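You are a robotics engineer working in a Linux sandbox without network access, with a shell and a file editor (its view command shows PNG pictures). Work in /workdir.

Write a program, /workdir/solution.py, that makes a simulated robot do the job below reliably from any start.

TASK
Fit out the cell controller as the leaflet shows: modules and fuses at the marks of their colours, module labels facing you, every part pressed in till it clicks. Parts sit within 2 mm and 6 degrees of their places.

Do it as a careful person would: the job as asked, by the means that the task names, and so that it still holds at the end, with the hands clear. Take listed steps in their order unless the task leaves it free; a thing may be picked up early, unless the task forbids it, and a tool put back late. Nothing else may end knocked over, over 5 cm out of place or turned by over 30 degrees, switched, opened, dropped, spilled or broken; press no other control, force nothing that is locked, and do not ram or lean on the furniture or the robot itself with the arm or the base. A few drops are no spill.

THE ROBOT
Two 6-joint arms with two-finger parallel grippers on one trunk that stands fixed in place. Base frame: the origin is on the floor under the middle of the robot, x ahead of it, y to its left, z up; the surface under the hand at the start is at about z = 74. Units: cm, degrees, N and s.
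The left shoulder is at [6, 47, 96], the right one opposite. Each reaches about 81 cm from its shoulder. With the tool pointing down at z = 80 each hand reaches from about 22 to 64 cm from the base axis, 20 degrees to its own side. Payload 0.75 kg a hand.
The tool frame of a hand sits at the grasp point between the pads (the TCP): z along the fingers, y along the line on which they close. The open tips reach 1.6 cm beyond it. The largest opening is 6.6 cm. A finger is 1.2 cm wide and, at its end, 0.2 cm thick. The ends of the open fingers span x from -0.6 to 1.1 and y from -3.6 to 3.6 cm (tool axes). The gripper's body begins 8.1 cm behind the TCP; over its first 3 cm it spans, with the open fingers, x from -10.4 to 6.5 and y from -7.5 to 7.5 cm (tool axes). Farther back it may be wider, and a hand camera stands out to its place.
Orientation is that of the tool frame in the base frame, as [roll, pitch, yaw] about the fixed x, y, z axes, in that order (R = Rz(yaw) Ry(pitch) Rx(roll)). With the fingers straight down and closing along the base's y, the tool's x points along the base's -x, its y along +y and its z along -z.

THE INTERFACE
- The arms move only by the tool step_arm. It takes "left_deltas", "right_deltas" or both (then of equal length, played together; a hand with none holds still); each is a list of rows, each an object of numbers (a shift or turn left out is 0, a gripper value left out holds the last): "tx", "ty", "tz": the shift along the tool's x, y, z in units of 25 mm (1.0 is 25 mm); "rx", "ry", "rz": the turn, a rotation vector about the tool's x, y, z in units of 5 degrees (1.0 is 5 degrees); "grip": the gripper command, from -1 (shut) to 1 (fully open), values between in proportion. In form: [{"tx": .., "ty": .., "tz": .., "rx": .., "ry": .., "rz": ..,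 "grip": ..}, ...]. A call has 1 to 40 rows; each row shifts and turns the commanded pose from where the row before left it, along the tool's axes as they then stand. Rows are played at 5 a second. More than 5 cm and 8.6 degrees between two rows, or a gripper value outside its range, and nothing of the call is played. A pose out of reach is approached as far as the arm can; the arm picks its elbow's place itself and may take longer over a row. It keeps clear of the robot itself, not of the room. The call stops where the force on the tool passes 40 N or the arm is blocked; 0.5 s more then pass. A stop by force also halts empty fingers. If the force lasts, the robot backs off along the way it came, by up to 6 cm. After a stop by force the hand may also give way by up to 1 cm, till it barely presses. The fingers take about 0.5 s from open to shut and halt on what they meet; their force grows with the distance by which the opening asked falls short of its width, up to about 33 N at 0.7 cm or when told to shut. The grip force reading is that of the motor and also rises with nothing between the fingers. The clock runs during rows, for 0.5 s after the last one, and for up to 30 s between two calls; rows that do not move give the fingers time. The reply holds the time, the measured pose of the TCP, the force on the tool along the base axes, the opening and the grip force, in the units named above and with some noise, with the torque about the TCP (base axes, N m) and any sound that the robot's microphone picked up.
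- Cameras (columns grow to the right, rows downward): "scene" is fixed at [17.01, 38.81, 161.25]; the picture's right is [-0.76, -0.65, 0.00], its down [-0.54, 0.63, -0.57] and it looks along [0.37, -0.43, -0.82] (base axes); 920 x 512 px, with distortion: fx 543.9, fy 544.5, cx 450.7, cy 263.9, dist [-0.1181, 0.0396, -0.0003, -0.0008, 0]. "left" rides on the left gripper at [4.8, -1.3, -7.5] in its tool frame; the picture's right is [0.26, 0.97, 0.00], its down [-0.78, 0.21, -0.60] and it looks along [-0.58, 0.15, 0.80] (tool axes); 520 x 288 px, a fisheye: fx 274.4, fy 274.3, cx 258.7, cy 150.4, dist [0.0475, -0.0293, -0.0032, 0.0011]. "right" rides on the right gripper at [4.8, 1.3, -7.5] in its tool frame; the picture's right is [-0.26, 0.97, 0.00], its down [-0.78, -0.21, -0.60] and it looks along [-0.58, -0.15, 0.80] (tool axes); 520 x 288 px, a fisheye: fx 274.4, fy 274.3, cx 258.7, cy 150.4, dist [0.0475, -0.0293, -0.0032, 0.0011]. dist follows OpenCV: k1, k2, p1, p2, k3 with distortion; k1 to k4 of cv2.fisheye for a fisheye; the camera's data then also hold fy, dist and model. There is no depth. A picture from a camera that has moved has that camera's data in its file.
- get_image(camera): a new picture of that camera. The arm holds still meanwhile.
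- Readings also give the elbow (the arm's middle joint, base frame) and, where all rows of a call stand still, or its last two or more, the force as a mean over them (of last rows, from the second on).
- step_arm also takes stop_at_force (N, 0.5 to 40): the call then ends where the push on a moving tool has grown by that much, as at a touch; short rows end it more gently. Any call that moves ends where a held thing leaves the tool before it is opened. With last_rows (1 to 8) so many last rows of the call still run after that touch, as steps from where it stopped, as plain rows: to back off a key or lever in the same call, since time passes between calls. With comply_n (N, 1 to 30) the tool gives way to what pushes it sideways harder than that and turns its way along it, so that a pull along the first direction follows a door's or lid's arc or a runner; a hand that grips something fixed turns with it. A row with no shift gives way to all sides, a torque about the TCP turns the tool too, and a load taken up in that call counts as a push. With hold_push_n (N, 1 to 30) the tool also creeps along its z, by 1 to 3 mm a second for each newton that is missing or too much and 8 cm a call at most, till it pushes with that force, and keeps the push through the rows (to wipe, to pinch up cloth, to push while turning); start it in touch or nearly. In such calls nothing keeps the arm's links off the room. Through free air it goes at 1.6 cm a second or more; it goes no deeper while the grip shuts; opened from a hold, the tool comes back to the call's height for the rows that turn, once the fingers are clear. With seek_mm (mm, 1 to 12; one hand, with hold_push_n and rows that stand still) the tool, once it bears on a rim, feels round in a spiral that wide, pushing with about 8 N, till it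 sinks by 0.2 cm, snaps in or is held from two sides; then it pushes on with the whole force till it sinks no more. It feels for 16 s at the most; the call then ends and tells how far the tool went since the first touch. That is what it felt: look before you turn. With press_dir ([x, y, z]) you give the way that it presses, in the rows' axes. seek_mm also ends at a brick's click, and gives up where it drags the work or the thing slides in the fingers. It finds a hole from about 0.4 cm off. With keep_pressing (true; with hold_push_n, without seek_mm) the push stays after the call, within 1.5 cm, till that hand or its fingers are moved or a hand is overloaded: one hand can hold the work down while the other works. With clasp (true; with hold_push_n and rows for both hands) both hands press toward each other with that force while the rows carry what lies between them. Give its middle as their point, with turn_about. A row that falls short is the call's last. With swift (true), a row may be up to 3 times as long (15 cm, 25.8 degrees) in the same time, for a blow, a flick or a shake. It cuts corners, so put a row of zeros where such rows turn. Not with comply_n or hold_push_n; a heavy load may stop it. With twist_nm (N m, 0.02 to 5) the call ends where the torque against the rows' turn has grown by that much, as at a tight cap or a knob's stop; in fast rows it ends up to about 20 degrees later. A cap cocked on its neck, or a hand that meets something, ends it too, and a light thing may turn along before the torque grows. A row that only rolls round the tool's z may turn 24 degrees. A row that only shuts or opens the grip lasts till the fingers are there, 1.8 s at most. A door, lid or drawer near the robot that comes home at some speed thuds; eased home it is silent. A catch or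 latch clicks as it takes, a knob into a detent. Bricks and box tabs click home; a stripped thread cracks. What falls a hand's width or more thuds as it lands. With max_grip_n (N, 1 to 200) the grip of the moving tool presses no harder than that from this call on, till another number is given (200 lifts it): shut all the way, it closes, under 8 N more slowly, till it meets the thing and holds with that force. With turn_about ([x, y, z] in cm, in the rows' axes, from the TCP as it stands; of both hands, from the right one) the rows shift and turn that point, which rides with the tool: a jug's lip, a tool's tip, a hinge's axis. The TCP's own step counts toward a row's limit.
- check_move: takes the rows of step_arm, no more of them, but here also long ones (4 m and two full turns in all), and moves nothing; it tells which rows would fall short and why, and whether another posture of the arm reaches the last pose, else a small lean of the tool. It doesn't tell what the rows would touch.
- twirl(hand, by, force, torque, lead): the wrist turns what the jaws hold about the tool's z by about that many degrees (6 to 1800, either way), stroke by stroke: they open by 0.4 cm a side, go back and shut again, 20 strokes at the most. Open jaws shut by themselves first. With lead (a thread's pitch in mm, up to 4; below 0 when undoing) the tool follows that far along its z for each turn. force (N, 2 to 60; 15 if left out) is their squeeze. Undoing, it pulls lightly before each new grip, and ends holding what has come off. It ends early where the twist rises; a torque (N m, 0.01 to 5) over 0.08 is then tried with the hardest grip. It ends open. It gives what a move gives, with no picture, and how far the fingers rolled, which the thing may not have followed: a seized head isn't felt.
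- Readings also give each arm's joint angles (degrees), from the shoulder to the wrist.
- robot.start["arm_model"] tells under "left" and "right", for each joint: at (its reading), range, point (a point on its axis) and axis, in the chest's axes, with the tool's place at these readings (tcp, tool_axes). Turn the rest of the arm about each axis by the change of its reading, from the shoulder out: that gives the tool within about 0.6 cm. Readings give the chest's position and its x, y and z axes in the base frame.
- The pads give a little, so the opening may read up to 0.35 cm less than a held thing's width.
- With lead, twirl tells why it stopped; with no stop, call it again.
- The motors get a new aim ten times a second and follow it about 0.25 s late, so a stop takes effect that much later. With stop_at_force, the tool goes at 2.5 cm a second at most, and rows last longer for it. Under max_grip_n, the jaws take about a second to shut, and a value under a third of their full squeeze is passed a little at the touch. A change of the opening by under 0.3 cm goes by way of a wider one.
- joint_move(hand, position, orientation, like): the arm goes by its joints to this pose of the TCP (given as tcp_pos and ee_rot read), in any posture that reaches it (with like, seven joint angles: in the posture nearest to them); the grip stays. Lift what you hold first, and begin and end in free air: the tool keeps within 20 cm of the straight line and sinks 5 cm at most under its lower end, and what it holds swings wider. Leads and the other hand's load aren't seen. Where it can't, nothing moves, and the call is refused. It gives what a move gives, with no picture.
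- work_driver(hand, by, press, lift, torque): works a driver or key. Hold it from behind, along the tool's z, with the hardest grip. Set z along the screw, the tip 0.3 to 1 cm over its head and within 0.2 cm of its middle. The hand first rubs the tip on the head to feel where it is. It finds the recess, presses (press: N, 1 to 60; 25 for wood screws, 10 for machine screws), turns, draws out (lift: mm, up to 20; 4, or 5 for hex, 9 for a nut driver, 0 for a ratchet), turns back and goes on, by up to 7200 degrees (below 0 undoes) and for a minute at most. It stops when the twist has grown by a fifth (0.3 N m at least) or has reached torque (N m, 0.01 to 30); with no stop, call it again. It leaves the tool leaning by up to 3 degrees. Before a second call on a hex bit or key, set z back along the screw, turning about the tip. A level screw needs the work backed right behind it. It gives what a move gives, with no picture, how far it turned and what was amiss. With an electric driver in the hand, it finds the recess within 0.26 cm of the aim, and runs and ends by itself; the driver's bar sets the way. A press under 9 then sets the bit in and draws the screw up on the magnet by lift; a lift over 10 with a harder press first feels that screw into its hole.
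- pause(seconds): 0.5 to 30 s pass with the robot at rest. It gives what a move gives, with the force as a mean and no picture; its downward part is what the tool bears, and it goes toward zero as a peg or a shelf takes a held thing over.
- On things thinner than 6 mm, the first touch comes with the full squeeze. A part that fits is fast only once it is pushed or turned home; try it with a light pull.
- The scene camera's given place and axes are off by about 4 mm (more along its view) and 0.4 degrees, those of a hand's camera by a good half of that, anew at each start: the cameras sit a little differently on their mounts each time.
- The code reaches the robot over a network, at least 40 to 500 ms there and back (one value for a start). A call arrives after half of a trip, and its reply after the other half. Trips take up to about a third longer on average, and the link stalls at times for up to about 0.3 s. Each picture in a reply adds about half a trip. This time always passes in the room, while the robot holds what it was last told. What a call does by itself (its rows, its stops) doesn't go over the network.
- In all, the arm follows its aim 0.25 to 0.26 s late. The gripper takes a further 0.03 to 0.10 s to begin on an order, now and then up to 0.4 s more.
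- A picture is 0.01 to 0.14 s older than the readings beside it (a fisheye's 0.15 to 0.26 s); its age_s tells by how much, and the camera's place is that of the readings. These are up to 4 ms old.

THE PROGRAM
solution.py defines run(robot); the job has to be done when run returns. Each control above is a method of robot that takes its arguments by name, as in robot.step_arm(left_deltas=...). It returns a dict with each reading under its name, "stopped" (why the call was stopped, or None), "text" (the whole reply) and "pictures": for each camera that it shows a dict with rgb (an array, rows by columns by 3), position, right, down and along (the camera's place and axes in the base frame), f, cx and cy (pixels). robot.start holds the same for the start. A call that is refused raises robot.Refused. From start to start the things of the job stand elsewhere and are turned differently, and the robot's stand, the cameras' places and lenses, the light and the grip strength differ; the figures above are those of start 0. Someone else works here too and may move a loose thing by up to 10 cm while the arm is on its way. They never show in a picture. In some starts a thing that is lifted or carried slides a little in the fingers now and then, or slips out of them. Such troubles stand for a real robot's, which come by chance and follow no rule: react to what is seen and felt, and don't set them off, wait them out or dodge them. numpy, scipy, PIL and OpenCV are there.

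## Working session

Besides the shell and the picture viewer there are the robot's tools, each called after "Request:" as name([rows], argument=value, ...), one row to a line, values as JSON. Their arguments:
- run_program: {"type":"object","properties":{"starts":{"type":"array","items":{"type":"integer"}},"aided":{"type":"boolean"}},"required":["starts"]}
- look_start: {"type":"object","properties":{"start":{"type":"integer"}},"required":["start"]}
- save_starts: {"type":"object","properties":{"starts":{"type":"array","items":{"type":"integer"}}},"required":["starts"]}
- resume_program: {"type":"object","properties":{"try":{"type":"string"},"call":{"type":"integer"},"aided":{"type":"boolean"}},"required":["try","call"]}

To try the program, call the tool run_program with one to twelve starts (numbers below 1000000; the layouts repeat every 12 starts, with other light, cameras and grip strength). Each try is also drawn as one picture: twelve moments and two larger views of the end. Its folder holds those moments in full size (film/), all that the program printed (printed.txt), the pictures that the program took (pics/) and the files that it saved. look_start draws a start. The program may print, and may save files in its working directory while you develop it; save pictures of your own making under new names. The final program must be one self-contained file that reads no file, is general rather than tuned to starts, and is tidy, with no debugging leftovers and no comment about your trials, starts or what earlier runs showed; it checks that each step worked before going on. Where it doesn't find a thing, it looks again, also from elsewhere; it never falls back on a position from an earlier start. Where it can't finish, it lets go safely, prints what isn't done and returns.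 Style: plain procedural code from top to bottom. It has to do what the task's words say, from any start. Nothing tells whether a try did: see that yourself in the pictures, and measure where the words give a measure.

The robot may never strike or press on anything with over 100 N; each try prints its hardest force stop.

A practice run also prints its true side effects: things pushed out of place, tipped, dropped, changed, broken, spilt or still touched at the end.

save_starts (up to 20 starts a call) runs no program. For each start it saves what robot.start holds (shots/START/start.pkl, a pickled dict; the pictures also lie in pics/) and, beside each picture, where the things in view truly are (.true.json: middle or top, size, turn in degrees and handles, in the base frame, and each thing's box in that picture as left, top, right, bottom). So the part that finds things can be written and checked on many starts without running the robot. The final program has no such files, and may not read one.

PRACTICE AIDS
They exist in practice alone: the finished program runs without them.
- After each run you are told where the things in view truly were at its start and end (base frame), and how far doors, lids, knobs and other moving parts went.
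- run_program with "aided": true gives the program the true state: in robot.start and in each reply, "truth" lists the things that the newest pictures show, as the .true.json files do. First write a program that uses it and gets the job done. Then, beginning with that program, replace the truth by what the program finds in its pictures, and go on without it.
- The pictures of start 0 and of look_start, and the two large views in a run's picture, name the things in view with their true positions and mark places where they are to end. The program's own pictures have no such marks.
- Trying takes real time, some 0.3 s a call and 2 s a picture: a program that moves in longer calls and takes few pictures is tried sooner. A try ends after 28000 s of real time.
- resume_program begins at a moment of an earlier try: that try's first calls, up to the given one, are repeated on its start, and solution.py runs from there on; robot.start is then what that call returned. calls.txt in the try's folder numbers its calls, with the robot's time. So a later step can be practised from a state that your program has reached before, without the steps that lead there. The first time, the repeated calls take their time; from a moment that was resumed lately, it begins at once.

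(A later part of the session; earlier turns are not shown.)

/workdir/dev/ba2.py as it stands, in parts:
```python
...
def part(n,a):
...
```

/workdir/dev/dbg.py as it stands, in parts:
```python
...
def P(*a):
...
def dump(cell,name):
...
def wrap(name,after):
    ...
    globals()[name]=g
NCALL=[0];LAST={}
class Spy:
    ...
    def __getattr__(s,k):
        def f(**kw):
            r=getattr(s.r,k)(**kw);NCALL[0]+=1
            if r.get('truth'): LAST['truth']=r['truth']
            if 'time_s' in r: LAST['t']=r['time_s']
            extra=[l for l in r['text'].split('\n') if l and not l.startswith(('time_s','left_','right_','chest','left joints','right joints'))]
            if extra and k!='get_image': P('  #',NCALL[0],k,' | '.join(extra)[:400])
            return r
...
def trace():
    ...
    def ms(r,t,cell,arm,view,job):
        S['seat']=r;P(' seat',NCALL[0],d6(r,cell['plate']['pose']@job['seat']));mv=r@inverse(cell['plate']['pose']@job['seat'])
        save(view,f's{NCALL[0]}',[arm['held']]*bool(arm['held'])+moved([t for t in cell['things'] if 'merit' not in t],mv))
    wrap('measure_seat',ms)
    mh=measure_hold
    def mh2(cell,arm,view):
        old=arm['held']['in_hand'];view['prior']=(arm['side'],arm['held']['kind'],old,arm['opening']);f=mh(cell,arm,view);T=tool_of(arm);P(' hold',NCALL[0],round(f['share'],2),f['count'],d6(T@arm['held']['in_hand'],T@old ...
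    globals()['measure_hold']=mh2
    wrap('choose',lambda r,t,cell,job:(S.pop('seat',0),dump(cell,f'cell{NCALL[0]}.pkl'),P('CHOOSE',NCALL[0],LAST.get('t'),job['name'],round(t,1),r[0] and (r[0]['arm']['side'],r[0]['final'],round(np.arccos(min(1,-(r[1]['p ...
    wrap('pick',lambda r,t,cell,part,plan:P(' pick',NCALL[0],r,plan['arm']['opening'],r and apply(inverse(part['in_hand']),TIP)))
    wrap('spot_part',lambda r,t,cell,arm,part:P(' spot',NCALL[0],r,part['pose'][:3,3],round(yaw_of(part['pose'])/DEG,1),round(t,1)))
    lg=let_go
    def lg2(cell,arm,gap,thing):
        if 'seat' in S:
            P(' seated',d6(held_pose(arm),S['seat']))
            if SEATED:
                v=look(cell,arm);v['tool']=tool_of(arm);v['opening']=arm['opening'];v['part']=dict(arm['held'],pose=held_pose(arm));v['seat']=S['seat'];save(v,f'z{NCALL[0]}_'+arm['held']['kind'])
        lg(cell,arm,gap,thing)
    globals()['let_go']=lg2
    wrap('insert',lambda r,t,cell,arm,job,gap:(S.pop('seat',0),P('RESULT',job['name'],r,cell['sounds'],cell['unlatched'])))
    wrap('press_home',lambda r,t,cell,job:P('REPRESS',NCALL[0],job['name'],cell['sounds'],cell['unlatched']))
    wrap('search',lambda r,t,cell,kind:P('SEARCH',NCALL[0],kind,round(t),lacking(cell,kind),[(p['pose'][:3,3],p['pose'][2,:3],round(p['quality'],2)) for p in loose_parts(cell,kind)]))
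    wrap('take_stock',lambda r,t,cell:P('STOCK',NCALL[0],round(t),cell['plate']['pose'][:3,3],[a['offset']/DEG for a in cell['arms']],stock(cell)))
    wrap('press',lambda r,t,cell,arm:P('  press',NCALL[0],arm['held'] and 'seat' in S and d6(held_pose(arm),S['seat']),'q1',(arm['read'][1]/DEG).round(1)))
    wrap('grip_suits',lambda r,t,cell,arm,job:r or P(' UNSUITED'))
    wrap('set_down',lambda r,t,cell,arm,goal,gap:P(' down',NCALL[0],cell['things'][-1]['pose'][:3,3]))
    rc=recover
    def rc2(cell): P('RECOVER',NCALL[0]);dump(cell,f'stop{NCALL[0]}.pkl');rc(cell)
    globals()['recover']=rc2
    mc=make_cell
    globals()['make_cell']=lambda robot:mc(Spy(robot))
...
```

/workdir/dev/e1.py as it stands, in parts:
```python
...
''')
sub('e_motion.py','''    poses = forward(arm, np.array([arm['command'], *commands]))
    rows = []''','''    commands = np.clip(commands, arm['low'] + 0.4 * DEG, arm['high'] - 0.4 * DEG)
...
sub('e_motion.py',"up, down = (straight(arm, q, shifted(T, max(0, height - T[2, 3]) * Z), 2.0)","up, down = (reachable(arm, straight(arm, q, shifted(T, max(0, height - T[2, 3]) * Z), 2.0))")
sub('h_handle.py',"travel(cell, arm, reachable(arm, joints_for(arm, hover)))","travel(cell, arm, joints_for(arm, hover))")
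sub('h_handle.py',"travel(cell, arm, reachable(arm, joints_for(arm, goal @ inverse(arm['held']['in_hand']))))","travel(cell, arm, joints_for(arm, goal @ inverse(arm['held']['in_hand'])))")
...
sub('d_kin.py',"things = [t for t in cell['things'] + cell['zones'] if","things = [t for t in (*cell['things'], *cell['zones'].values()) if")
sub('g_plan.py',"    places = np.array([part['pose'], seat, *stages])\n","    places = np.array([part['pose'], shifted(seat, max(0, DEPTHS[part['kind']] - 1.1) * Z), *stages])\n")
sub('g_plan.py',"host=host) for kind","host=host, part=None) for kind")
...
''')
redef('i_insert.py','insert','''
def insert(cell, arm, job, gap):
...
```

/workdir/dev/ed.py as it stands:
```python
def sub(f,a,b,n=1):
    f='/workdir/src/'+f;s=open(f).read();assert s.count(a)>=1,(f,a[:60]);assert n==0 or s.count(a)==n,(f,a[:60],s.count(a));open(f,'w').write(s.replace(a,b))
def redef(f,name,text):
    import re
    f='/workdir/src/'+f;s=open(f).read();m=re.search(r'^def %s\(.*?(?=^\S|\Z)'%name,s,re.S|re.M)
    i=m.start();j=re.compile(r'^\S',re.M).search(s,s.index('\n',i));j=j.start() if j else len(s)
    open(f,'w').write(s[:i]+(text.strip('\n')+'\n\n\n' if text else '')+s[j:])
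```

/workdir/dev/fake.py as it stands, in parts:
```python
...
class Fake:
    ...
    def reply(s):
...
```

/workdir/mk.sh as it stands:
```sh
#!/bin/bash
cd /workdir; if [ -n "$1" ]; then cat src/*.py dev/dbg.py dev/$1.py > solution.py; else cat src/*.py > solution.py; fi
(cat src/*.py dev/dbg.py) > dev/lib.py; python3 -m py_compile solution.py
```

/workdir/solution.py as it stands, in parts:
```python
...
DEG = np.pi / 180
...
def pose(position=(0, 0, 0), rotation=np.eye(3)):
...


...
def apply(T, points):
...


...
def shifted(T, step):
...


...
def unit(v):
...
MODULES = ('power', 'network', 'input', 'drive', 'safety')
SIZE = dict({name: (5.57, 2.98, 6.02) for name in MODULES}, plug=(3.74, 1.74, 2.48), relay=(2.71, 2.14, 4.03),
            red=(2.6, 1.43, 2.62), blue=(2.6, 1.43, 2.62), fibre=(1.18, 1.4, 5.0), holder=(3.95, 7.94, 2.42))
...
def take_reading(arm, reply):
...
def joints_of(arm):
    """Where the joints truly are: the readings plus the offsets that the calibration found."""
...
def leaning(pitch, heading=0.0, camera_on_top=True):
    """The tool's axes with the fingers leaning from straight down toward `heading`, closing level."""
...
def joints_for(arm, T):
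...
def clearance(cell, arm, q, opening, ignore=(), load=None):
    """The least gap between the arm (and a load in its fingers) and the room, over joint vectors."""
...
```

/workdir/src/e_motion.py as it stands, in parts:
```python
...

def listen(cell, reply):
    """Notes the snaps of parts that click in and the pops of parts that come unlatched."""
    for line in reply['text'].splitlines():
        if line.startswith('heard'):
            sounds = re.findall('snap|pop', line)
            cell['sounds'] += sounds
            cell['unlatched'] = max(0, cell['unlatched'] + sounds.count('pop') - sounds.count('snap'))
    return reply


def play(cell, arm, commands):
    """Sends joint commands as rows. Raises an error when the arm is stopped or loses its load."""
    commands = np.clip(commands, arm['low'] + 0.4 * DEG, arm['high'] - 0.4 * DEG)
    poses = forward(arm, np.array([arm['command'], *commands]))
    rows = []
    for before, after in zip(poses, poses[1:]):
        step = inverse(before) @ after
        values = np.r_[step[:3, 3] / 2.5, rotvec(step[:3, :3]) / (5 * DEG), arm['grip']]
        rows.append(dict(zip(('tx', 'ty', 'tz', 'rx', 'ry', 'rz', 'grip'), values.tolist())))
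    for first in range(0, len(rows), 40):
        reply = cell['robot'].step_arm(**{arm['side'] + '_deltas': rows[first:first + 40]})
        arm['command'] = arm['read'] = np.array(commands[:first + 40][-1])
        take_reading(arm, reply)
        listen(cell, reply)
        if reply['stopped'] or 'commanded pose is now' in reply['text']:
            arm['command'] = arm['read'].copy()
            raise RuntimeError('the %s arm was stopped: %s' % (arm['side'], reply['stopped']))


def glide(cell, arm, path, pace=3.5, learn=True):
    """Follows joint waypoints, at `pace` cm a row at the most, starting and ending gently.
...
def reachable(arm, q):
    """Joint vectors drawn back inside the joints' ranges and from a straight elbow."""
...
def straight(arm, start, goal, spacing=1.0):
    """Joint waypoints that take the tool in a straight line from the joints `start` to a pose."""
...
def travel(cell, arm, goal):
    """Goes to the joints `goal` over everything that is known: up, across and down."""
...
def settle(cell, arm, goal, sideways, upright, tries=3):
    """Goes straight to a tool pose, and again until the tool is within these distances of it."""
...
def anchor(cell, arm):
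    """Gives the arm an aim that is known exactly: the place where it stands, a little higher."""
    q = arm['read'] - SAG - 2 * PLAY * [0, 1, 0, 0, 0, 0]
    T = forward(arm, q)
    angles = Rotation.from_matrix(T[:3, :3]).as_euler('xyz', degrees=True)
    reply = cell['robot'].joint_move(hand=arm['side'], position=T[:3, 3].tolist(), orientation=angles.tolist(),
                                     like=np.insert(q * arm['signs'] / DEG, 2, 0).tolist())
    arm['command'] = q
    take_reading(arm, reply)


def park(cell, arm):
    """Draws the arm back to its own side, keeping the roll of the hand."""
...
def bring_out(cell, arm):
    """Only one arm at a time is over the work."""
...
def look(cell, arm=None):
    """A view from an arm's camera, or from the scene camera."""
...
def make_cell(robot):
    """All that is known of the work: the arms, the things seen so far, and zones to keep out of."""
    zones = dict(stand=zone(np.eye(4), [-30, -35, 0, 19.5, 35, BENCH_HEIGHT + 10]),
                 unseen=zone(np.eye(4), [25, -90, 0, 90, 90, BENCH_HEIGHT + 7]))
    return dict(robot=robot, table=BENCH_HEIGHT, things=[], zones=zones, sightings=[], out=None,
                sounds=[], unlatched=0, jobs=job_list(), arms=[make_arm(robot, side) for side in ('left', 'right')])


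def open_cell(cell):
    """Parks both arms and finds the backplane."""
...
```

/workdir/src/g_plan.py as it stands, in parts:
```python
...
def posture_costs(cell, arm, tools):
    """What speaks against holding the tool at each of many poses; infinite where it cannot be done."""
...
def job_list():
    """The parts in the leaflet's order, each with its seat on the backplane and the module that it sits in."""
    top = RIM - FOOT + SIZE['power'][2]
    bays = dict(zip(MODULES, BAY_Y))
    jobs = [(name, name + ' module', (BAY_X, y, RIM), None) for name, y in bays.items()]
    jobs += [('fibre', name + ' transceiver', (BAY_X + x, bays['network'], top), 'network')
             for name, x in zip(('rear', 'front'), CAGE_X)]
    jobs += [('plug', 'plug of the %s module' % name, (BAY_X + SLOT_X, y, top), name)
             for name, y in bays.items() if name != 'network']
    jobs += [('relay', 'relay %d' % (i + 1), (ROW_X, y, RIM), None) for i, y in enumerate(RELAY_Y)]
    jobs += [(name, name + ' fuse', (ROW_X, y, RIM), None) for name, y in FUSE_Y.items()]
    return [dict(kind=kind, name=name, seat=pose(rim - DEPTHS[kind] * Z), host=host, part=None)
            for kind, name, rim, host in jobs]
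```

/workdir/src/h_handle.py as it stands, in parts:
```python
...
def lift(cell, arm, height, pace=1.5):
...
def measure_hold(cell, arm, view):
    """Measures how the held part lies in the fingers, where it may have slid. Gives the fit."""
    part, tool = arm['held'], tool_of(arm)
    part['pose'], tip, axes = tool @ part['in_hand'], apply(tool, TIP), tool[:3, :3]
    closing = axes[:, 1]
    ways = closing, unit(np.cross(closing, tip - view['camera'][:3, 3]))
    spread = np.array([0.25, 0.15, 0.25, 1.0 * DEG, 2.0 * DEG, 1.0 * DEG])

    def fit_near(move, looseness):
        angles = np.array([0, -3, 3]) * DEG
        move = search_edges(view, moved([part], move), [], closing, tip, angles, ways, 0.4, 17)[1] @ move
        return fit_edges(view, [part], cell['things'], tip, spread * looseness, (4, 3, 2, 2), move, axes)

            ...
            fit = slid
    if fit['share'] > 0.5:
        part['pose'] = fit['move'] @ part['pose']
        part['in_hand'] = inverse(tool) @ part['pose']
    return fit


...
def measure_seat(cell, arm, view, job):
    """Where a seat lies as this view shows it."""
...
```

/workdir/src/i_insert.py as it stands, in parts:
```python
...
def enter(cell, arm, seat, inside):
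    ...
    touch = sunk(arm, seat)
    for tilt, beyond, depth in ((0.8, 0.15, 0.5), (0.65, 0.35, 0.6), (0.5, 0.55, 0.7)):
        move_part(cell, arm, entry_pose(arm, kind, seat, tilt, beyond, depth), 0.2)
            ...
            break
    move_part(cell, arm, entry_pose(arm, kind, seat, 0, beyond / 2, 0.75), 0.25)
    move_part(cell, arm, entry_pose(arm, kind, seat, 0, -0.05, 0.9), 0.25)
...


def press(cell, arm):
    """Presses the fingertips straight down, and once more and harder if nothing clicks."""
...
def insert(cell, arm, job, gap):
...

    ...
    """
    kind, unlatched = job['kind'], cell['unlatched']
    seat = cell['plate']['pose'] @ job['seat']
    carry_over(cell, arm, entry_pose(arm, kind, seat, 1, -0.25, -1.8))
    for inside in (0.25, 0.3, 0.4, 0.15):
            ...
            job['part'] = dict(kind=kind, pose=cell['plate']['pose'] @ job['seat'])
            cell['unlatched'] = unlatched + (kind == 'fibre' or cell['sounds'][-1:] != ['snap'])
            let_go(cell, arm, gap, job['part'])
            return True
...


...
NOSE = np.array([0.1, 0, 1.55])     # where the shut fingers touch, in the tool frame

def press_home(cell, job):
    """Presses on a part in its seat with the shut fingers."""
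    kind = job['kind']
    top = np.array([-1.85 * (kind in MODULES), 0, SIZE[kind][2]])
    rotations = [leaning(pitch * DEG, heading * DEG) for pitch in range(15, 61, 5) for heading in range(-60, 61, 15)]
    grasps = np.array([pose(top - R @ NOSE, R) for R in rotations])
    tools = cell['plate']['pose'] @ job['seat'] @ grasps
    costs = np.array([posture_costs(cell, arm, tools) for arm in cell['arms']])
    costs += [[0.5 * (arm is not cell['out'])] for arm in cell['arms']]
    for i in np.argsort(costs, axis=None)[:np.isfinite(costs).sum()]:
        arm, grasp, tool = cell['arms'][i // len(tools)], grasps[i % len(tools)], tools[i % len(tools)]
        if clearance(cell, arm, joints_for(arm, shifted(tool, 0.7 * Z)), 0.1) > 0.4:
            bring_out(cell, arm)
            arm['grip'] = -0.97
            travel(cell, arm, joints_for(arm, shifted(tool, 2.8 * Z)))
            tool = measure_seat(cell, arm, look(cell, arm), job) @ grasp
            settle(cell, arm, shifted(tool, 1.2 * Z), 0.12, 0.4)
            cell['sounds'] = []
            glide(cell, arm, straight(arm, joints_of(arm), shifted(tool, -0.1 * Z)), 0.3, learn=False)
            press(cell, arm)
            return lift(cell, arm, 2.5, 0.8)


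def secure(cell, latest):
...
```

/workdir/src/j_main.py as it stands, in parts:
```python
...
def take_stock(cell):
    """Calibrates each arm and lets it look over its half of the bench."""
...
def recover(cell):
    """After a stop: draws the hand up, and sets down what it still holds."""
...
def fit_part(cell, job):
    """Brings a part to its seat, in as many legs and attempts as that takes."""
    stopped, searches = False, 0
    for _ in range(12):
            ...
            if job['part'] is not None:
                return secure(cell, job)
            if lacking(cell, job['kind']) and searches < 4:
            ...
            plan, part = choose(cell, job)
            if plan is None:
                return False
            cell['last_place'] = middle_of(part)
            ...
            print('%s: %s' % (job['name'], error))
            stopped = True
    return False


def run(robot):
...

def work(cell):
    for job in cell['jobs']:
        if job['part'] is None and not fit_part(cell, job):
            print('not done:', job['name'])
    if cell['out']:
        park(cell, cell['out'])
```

View /workdir/v/a.png

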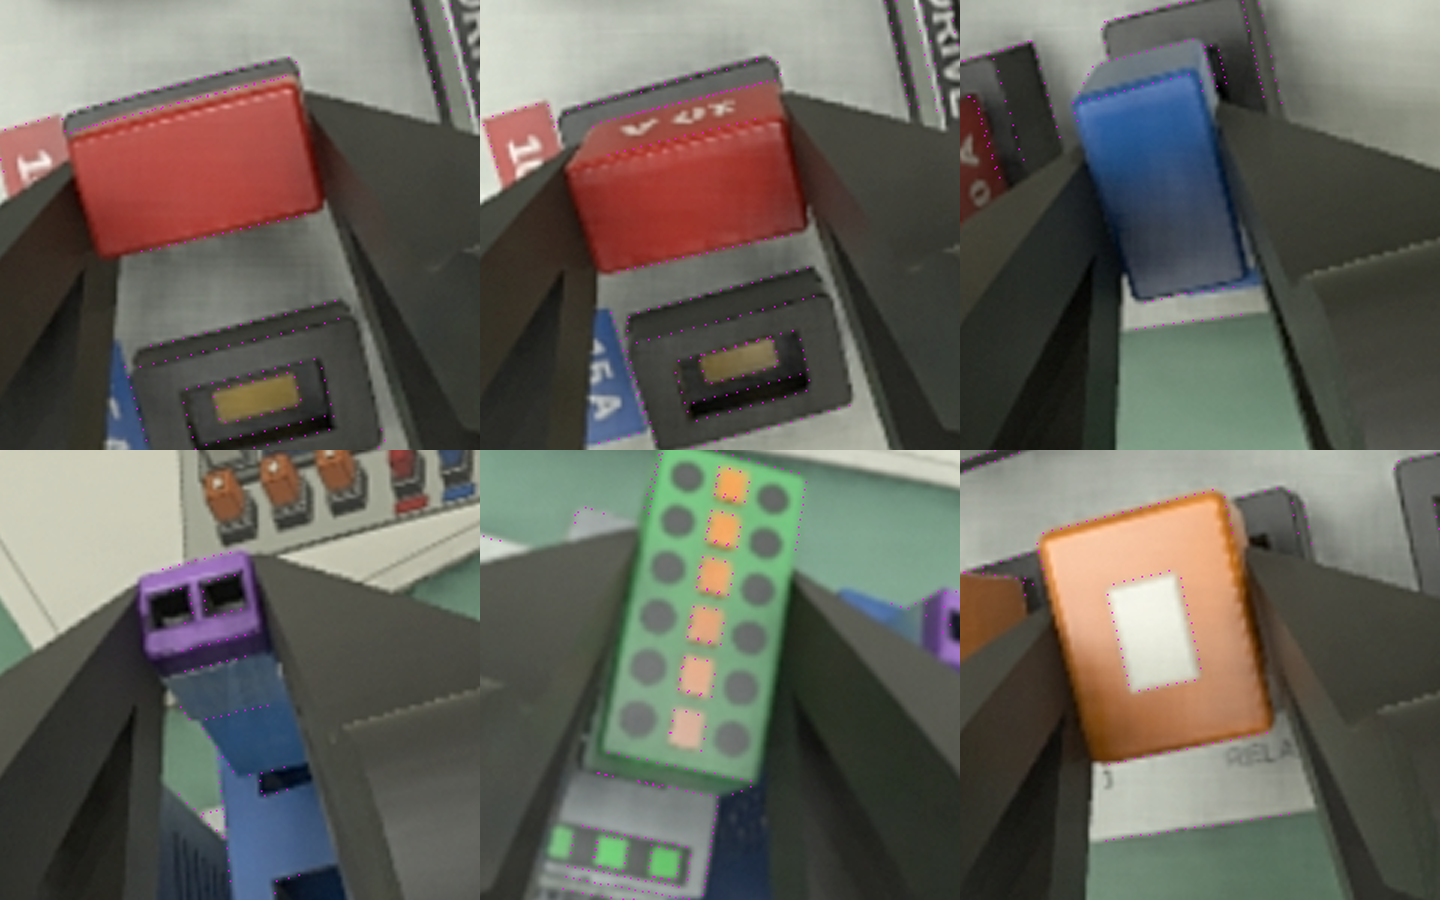

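```bash
cd /workdir/dev; cat > e2.py <<'E'
from ed import *
redef('e_motion.py','listen','''
def listen(cell, reply):
    """Counts the snaps of parts that click in and the pops of parts that come unlatched."""
    for line in reply['text'].splitlines():
        if line.startswith('heard'):
            sounds = re.findall('snap|pop', line)
            cell['sounds'] += sounds
            cell['latched'] += sounds.count('snap') - sounds.count('pop')
    return reply
''')
sub('e_motion.py',"""    arm['command'] = q
    take_reading(arm, reply)""","""    arm['command'] = q
    take_reading(arm, listen(cell, reply))""")
sub('e_motion.py',"sounds=[], unlatched=0,","sounds=[], latched=0,")
sub('e_motion.py',"""        take_reading(arm, reply)
        listen(cell, reply)
""","""        take_reading(arm, listen(cell, reply))
""")
sub('h_handle.py',"""    if fit['share'] > 0.5:
        part['pose'] = fit['move'] @ part['pose']
        part['in_hand']""","""    if fit['share'] > 0.5:
        depth = (apply(fit['move'], tip) - tip) @ sight
        end_on = abs(part['pose'][:3, 2] @ sight) > 0.93        # such a view hardly tells how near the part is
        part['pose'] = shifted(fit['move'] @ part['pose'], end_on * (np.clip(depth, -0.12, 0.12) - depth) * sight)
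        part['in_hand']""")
sub('h_handle.py',"""    closing = axes[:, 1]
    ways = closing, unit(np.cross(closing, tip - view['camera'][:3, 3]))
""","""    closing, sight = axes[:, 1], unit(tip - view['camera'][:3, 3])
    ways = closing, unit(np.cross(closing, sight))
""")
sub('i_insert.py',"((0.8, 0.15, 0.5), (0.65, 0.35, 0.6), (0.5, 0.55, 0.7))","((0.85, 0.15, 0.75), (0.7, 0.35, 0.85), (0.55, 0.55, 0.9))")
sub('i_insert.py',"0, beyond / 2, 0.75), 0.25)","0, beyond / 2, 0.85), 0.25)")
sub('i_insert.py',"""    kind, unlatched = job['kind'], cell['unlatched']
    seat = cell['plate']['pose'] @ job['seat']
""","""    kind, seat = job['kind'], cell['plate']['pose'] @ job['seat']
""")
sub('i_insert.py',"""            cell['unlatched'] = unlatched + (kind == 'fibre' or cell['sounds'][-1:] != ['snap'])
""","""            job['clicked'] = kind != 'fibre' and cell['sounds'][-1:] == ['snap']
""")
redef('i_insert.py','press_home','''
def press_home(cell, job):
    """Presses on a part in its seat: on a module with the fingers astride what it carries, else with shut ones."""
    kind = job['kind']
    x, opening, headings = (-1.8, 2.2, [0]) if kind in MODULES else (0, 0.1, range(-60, 61, 15))
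    guests = [other['part'] for other in cell['jobs'] if other['host'] == kind]
    rotations = [leaning(pitch * DEG, heading * DEG) for pitch in range(15, 61, 5) for heading in headings]
    grasps = np.array([pose([x, 0, SIZE[kind][2]] - R @ NOSE, R) for R in rotations])
    tools = cell['plate']['pose'] @ job['seat'] @ grasps
    costs = np.array([posture_costs(cell, arm, tools) + 0.5 * (arm is not cell['out']) for arm in cell['arms']])
    cell['sounds'] = []
    for i in np.argsort(costs, axis=None)[:np.isfinite(costs).sum()]:
        arm, grasp, tool = cell['arms'][i // len(tools)], grasps[i % len(tools)], tools[i % len(tools)]
        if clearance(cell, arm, joints_for(arm, shifted(tool, 0.7 * Z)), opening, guests) > 0.25:
            bring_out(cell, arm)
            arm['grip'] = opening / 3.3 - 1
            travel(cell, arm, joints_for(arm, shifted(tool, 3.2 * Z)))
            tool = measure_seat(cell, arm, look(cell, arm), job) @ grasp
            settle(cell, arm, shifted(tool, (2.4 if any(guests) else 1.2) * Z), 0.12, 0.4)
            glide(cell, arm, straight(arm, joints_of(arm), shifted(tool, -0.1 * Z)), 0.3, learn=False)
            press(cell, arm)
            return lift(cell, arm, 3.2, 0.8)
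''')
redef('i_insert.py','secure','''
def unlatched(cell):
    """How many of the parts in their seats have not clicked in, or have come unlatched since."""
    return sum(job['part'] is not None for job in cell['jobs']) - cell['latched']


def secure(cell, latest, accepted, reach):
    """Presses the parts within reach of the latest one, the likeliest first, till only `accepted` are unlatched."""
    pressed = []
    for _ in range(len(cell['jobs']) + 4):
        doubts = [(np.linalg.norm((job['seat'] - latest['seat'])[:2, 3]) + 3 * (job is latest and job['clicked']), i)
                  for i, job in enumerate(cell['jobs']) if job['part'] and job['name'] not in pressed]
        if unlatched(cell) <= accepted or not doubts or min(doubts)[0] > reach:
            return
        job = cell['jobs'][min(doubts)[1]]
        press_home(cell, job)
        job['clicked'] |= cell['sounds'][-1:] == ['snap']
        if 'pop' in cell['sounds']:
            latest, pressed = job, []
        else:
            pressed.append(job['name'])
''')
sub('g_plan.py',"host=host, part=None)","host=host, part=None, clicked=False)")
sub('j_main.py',"stopped, searches = False, 0","stopped, searches, accepted = False, 0, max(0, unlatched(cell))")
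sub('j_main.py',"return secure(cell, job)","return secure(cell, job, accepted, 10)")
sub('j_main.py',"""            if plan is None:
                return False""","""            if plan is None:
                return""")
sub('j_main.py',"""            stopped = True
    return False
""","""            stopped = True
    if stopped:
        recover(cell)
""")
redef('j_main.py','work','')
redef('j_main.py','run','''
def work(cell):
    """Fits the parts in the leaflet's order, and comes back once to those that did not go in."""
    for job in cell['jobs'] * 2:
        hosts = [other['part'] for other in cell['jobs'] if other['kind'] == job['host']]
        if job['part'] is None and all(hosts):
            fit_part(cell, job)
    secure(cell, min(cell['jobs'], key=lambda job: job['clicked'] or job['part'] is None), 0, np.inf)


def withdraw(cell):
    """Leaves the hands empty and clear of the work."""
    try:
        if cell['out'] and cell['out']['held']:
            recover(cell)
        if cell['out']:
            park(cell, cell['out'])
    except (RuntimeError, cell['robot'].Refused) as error:
        print('while withdrawing:', error)


def run(robot):
    cell = make_cell(robot)
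    try:
        open_cell(cell)
        take_stock(cell)
        work(cell)
    except (RuntimeError, robot.Refused) as error:
        print('gave up:', error)
    withdraw(cell)
    for job in cell['jobs']:
        if job['part'] is None:
            print('not fitted:', job['name'])
    if unlatched(cell) > 0:
        print('parts in their seats that were not heard to click:', unlatched(cell))
''')
E
python3 e2.py; python3 - <<'E'
s=open('/workdir/dev/dbg.py').read()
s=s.replace("cell['unlatched']","unlatched(cell)")
s=s.replace("    rc=recover\n","""    gl=glide
    def gl2(cell,arm,path,pace=3.5,learn=True):
        rec=dict(n=NCALL[0],side=arm['side'],start=arm['read'].copy(),goal=reachable(arm,np.array(path))[-1]-arm['offset'],sag=arm['sag'].copy(),play=arm['play'].copy(),h0=arm['heading'].copy(),c0=arm['command'].copy(),pace=pace,learn=learn,held=arm['held'] and arm['held']['kind'])
        gl(cell,arm,path,pace,learn);rec.update(h=arm['heading'].copy(),c=arm['command'].copy(),end=arm['read'].copy());pickle.dump(rec,open('glides.pkl','ab'))
    globals()['glide']=gl2
    wrap('withdraw',lambda r,t,cell:(dump(cell,'end.pkl'),P('END',NCALL[0],LAST.get('t'),[j['name'] for j in cell['jobs'] if not j['part']],unlatched(cell))))
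    rc=recover
""")
open('/workdir/dev/dbg.py','w').write(s)
E
echo "trace()" > tr.py; cd ..; ./mk.sh tr; tail -50 src/j_main.py; python3 -m pyflakes solution.py 2>/dev/null | head
```

```text
            cell['last_place'] = middle_of(part)
            if not pick(cell, part, plan):
                continue
            if not plan['final']:
                set_down(cell, plan['arm'], plan['goal'], plan['gaps'][1])
            elif not insert(cell, plan['arm'], job, plan['gaps'][1]):
                put_aside(cell, plan['arm'])
        except (RuntimeError, cell['robot'].Refused) as error:
            print('%s: %s' % (job['name'], error))
            stopped = True
    if stopped:
        recover(cell)


def work(cell):
    """Fits the parts in the leaflet's order, and comes back once to those that did not go in."""
    for job in cell['jobs'] * 2:
        hosts = [other['part'] for other in cell['jobs'] if other['kind'] == job['host']]
        if job['part'] is None and all(hosts):
            fit_part(cell, job)
    secure(cell, min(cell['jobs'], key=lambda job: job['clicked'] or job['part'] is None), 0, np.inf)


def withdraw(cell):
    """Leaves the hands empty and clear of the work."""
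    try:
        if cell['out'] and cell['out']['held']:
            recover(cell)
        if cell['out']:
            park(cell, cell['out'])
    except (RuntimeError, cell['robot'].Refused) as error:
        print('while withdrawing:', error)


def run(robot):
    cell = make_cell(robot)
    try:
        open_cell(cell)
        take_stock(cell)
        work(cell)
    except (RuntimeError, robot.Refused) as error:
        print('gave up:', error)
    withdraw(cell)
    for job in cell['jobs']:
        if job['part'] is None:
            print('not fitted:', job['name'])
    if unlatched(cell) > 0:
        print('parts in their seats that were not heard to click:', unlatched(cell))
```

```bash
cd /workdir/dev; cat fake.py | head -60; cat pl.py | head -40; python3 - <<'E'
s=open('/workdir/dev/dbg.py').read()
s=s.replace("r=getattr(s.r,k)(**kw);NCALL[0]+=1\n","r=getattr(s.r,k)(**kw);NCALL[0]+=1\n            if NCALL[0]>CAP[0]: raise ValueError('cap')\n").replace("NCALL=[0];","NCALL=[0];CAP=[1250];")
s=s.replace("P('CHOOSE',NCALL[0],LAST.get('t'),","P('CHOOSE',NCALL[0],LAST.get('t'),time.strftime('%H:%M'),")
open('/workdir/dev/dbg.py','w').write(s)
E
cd ..; ./mk.sh tr
```

```text
# kinematic stand-in for dry runs
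from lib import *
import lib
class Fake:
    class Refused(Exception): pass
    def __init__(s,i):
        s.start=pickle.load(open(f'/workdir/shots/{i}/start.pkl','rb'));s.T={h:pose(s.start[h+'_tcp_pos'],Rotation.from_euler('xyz',s.start[h+'_ee_rot'],degrees=True).as_matrix()) for h in('left','right')};s.rows=0
    def reply(s):
        r=dict(s.start)
        for h,T in s.T.items(): r[h+'_tcp_pos']=T[:3,3].tolist();r[h+'_ee_rot']=Rotation.from_matrix(T[:3,:3]).as_euler('xyz',degrees=True)
        return r
    def joint_move(s,hand,position,orientation,like): return s.reply()
    def step_arm(s,**k):
        for h in s.T:
            for d in k.get(h+'_deltas',[]):
                t=np.array([d[a] for a in('tx','ty','tz')])*2.5;w=np.array([d[a] for a in('rx','ry','rz')])*5;s.rows+=1
                assert np.linalg.norm(t)<5 and np.linalg.norm(w)<8.6,(t,w)
                s.T[h]=s.T[h]@pose(t,turn(w,DEG))
        return s.reply()
    def get_image(s,camera):
        p=dict(s.start['pictures'][camera])
        if camera!='scene':
            C=s.T[camera]@make_arm(s,camera)['mount'];p.update(position=C[:3,3],right=C[:3,0],down=C[:3,1],along=C[:3,2])
        return dict(pictures={camera:p},text='')
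if __name__=='__main__':
    for i in range(12):
        t=time.time();p=Fake(i).start['pictures']['scene'];r=find_plate(make_view(p,camera_pose(p),74.));print(i,None if r is None else (r[:3,3],round(yaw_of(r)/DEG,1)),round(time.time()-t,1))
    f=Fake(5);cell=open_cell(f)
    lib.sight_plate=lambda c,a,v:print(a['side'],tool_of(a)[:3,3],joints_of(a)/DEG,f.rows)
    for a in cell['arms']:
        try: calibrate(cell,a)
        except RuntimeError as e: print(e)
from ev import *
from fake import Fake
PX=[(54.9,-6.6),(55.7,-6.2),(53.9,-6),(55.5,-6),(55.1,-5.7),(56.8,-5.8),(54.3,-6.3),(55.3,-6.1),(54.9,-6.1),(54.9,-6),(55.4,-6),(55.7,-5.6)]
def world(i):
    f=Fake(i);cell=dict(table=74.,arms=[make_arm(f,s) for s in('left','right')],plate=dict(kind='plate',pose=pose([*PX[i],74])))
    cell['zones']=dict(stand=zone(np.eye(4),[-30,-35,0,19.5,35,84]))
    T=truth(i)
    for t,k in zip([t for t in T if t['kind']=='fuse'],('red','blue')): t['kind']=k
    F=[t['pose'] for t in T if t['kind']=='fibre'];H=F[0].copy();H[:3,3]=(F[0][:3,3]+F[1][:3,3])/2;H[2,3]=74
    cell['things']=[cell['plate']]+[dict(t,merit=1) for t in T+[dict(kind='holder',pose=H)]];fence_leaflet(cell);return cell
def show(m,part):
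    a=m['arm'];T=part['pose']@m['grasp'];q=joints_for(a,m['goal']@m['grasp'])/DEG;g=m['grasp']
    return f"{a['side'][0]}{np.arccos(min(1,-T[2,2]))/DEG:.0f}{'x' if abs(g[0,1])>.5 else ''}{'u' if T[2,0]<-.1 else ''}"+("o" if abs(apply(g,TIP)[0])>.5 else "")+(f"g{m['gaps'][0]:.1f}" if m['gaps'][0]<1 else '')+(f"[{q[1]:.0f},{q[2]:.0f}]" if m['final'] and (q[1]>62 or q[2]<36) else '')+('' if m['final'] else '>')
if __name__=='__main__':
  for i in map(int,sys.argv[1:]):
    cell=world(i);cell['jobs']=job_list();o=[];t0=time.time()
    for job in job_list():
        seat=cell['plate']['pose']@job['seat'];s=job['kind'][:3]+' '
        for n in range(7):
            m,p=choose(cell,job)
            if not m: s+='FAIL';p=loose_parts(cell,job['kind'])[0];p['pose']=seat;p.pop('merit');break
            s+=(p['kind']+':' if p['kind']!=job['kind'] else '')+show(m,p);p['pose']=seat if m['final'] else m['goal']
            if m['final']: p.pop('merit');break
        o.append(s)
    print(i,round(time.time()-t0),'; '.join(o),flush=True)
```

Request:
run_program(starts=[0,3], aided=true)

```text
start 0: the program ran to its end; ended at 2082 s after 956 calls; force stops 0; side effects: none; picture: runs/021_start0/film.png
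truly, at the start (base frame, cm): power module middle [43.0, 12.4, 77.0], turned -119.0 degrees; terminal plug middle [41.1, -21.5, 75.3], turned -103.0 degrees; network module middle [42.2, 18.8, 77.0], turned -74.0 degrees; input module middle [42.5, 25.5, 77.0], turned -64.0 degrees; terminal plug middle [42.3, -26.0, 75.3], turned -67.0 degrees; drive module middle [52.2, 10.9, 77.0], turned -57.0 degrees; terminal plug middle [46.7, -31.1, 75.3], turned -103.0 degrees; safety module middle [57.9, 18.6, 77.0], turned -106.0 degrees; terminal plug middle [40.4, -36.9, 75.3], turned -53.0 degrees; fibre transceiver middle [66.2, 22.0, 77.0], turned -89.0 degrees; fibre transceiver middle [66.3, 18.0, 77.0], turned -89.0 degrees; relay middle [44.9, -12.9, 76.0], turned -91.0 degrees; relay middle [56.3, -25.5, 76.0], turned -62.0 degrees; relay middle [59.4, -35.6, 76.0], turned -95.0 degrees; plug-in fuse middle [68.8, -22.4, 75.3], turned -101.0 degrees; plug-in fuse middle [53.8, -36.4, 75.3], turned -104.0 degrees
truly, at the end (base frame, cm): power module middle [58.9, 3.2, 78.3], turned -90.0 degrees; terminal plug middle [59.3, -6.0, 81.9], turned -90.0 degrees; network module middle [58.9, -1.4, 78.4], turned -90.0 degrees; input module middle [58.9, -6.0, 78.3], turned -90.0 degrees; terminal plug middle [59.3, -15.2, 82.0], turned -89.0 degrees; drive module middle [58.9, -10.6, 78.3], turned -90.0 degrees; terminal plug middle [59.3, 3.2, 81.9], turned -90.0 degrees; safety module middle [58.9, -15.2, 78.5], turned -90.0 degrees; terminal plug middle [59.3, -10.6, 81.9], turned -90.0 degrees; fibre transceiver middle [60.6, -1.4, 80.9], turned -90.0 degrees; fibre transceiver middle [58.0, -1.4, 80.9], turned -90.0 degrees; relay middle [51.1, -1.4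, 77.6], turned -90.0 degrees; relay middle [51.1, -6.0, 77.6], turned -90.0 degrees; relay middle [51.1, 3.1, 77.6], turned -90.0 degrees; plug-in fuse middle [68.8, -22.4, 75.3], turned -101.0 degrees; plug-in fuse middle [51.2, -15.4, 76.9], turned -89.0 degrees
not fitted: red fuse
parts in their seats that were not heard to click: 5

start 3: the program ran to its end; ended at 2290 s after 1036 calls; force stops 0; side effects: none; picture: runs/021_start3/film.png
truly, at the start (base frame, cm): power module middle [43.0, 8.5, 77.0], turned -122.0 degrees; terminal plug middle [40.5, -22.1, 75.3], turned -52.0 degrees; network module middle [43.0, 18.5, 77.0], turned -107.0 degrees; input module middle [60.5, 28.1, 77.0], turned -88.0 degrees; terminal plug middle [40.0, -15.5, 75.3], turned -126.0 degrees; drive module middle [53.4, 10.4, 77.0], turned -126.0 degrees; terminal plug middle [39.2, -31.5, 75.3], turned -76.0 degrees; safety module middle [64.5, 10.9, 77.0], turned -81.0 degrees; terminal plug middle [52.4, -38.2, 75.3], turned -72.0 degrees; fibre transceiver middle [72.2, 22.0, 77.0], turned -98.0 degrees; fibre transceiver middle [71.6, 18.0, 77.0], turned -98.0 degrees; relay middle [65.5, -12.6, 76.0], turned -84.0 degrees; relay middle [54.5, -27.4, 76.0], turned -76.0 degrees; relay middle [56.6, -33.0, 76.0], turned -83.0 degrees; plug-in fuse middle [59.7, -22.1, 75.3], turned -71.0 degrees; plug-in fuse middle [52.4, -21.7, 75.3], turned -90.0 degrees
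truly, at the end (base frame, cm): power module middle [58.9, 3.2, 78.4], turned -90.0 degrees; terminal plug middle [58.5, -11.2, 76.8], turned -90.0 degrees; network module middle [58.9, -1.4, 78.4], turned -90.0 degrees; input module middle [58.2, -7.2, 77.7], turned -141.0 degrees; terminal plug middle [40.2, -14.8, 75.3], turned -129.0 degrees; drive module middle [44.1, -59.3, 76.8], turned -160.0 degrees; terminal plug middle [59.3, 3.2, 81.9], turned -90.0 degrees; safety module middle [58.9, -15.2, 78.3], turned -90.0 degrees; terminal plug middle [59.3, -15.2, 81.9], turned -91.0 degrees; fibre transceiver middle [60.6, -1.4, 80.9], turned -90.0 degrees; fibre transceiver middle [58.0, -1.4, 80.9], turned -89.0 degrees; relay middle [51.1, 3.2, 77.6], turned -90.0 degrees; relay middle [51.1, -6.0, 77.6], turned -90.0 degrees; relay middle [51.1, -1.4, 77.6], turned -90.0 degrees; plug-in fuse middle [51.1, -11.2, 76.9], turned -90.0 degrees; plug-in fuse middle [51.1, -15.4, 77.0], turned -91.0 degrees
input module: the right arm was stopped: stopped in row 3 (right hand): the held thing left the tool; the commanded pose is now the measured one
plug of the power module: the left arm was stopped: stopped in row 11 (left hand): the held thing left the tool; the commanded pose is now the measured one
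not fitted: input module
not fitted: plug of the input module
parts in their seats that were not heard to click: 3
```

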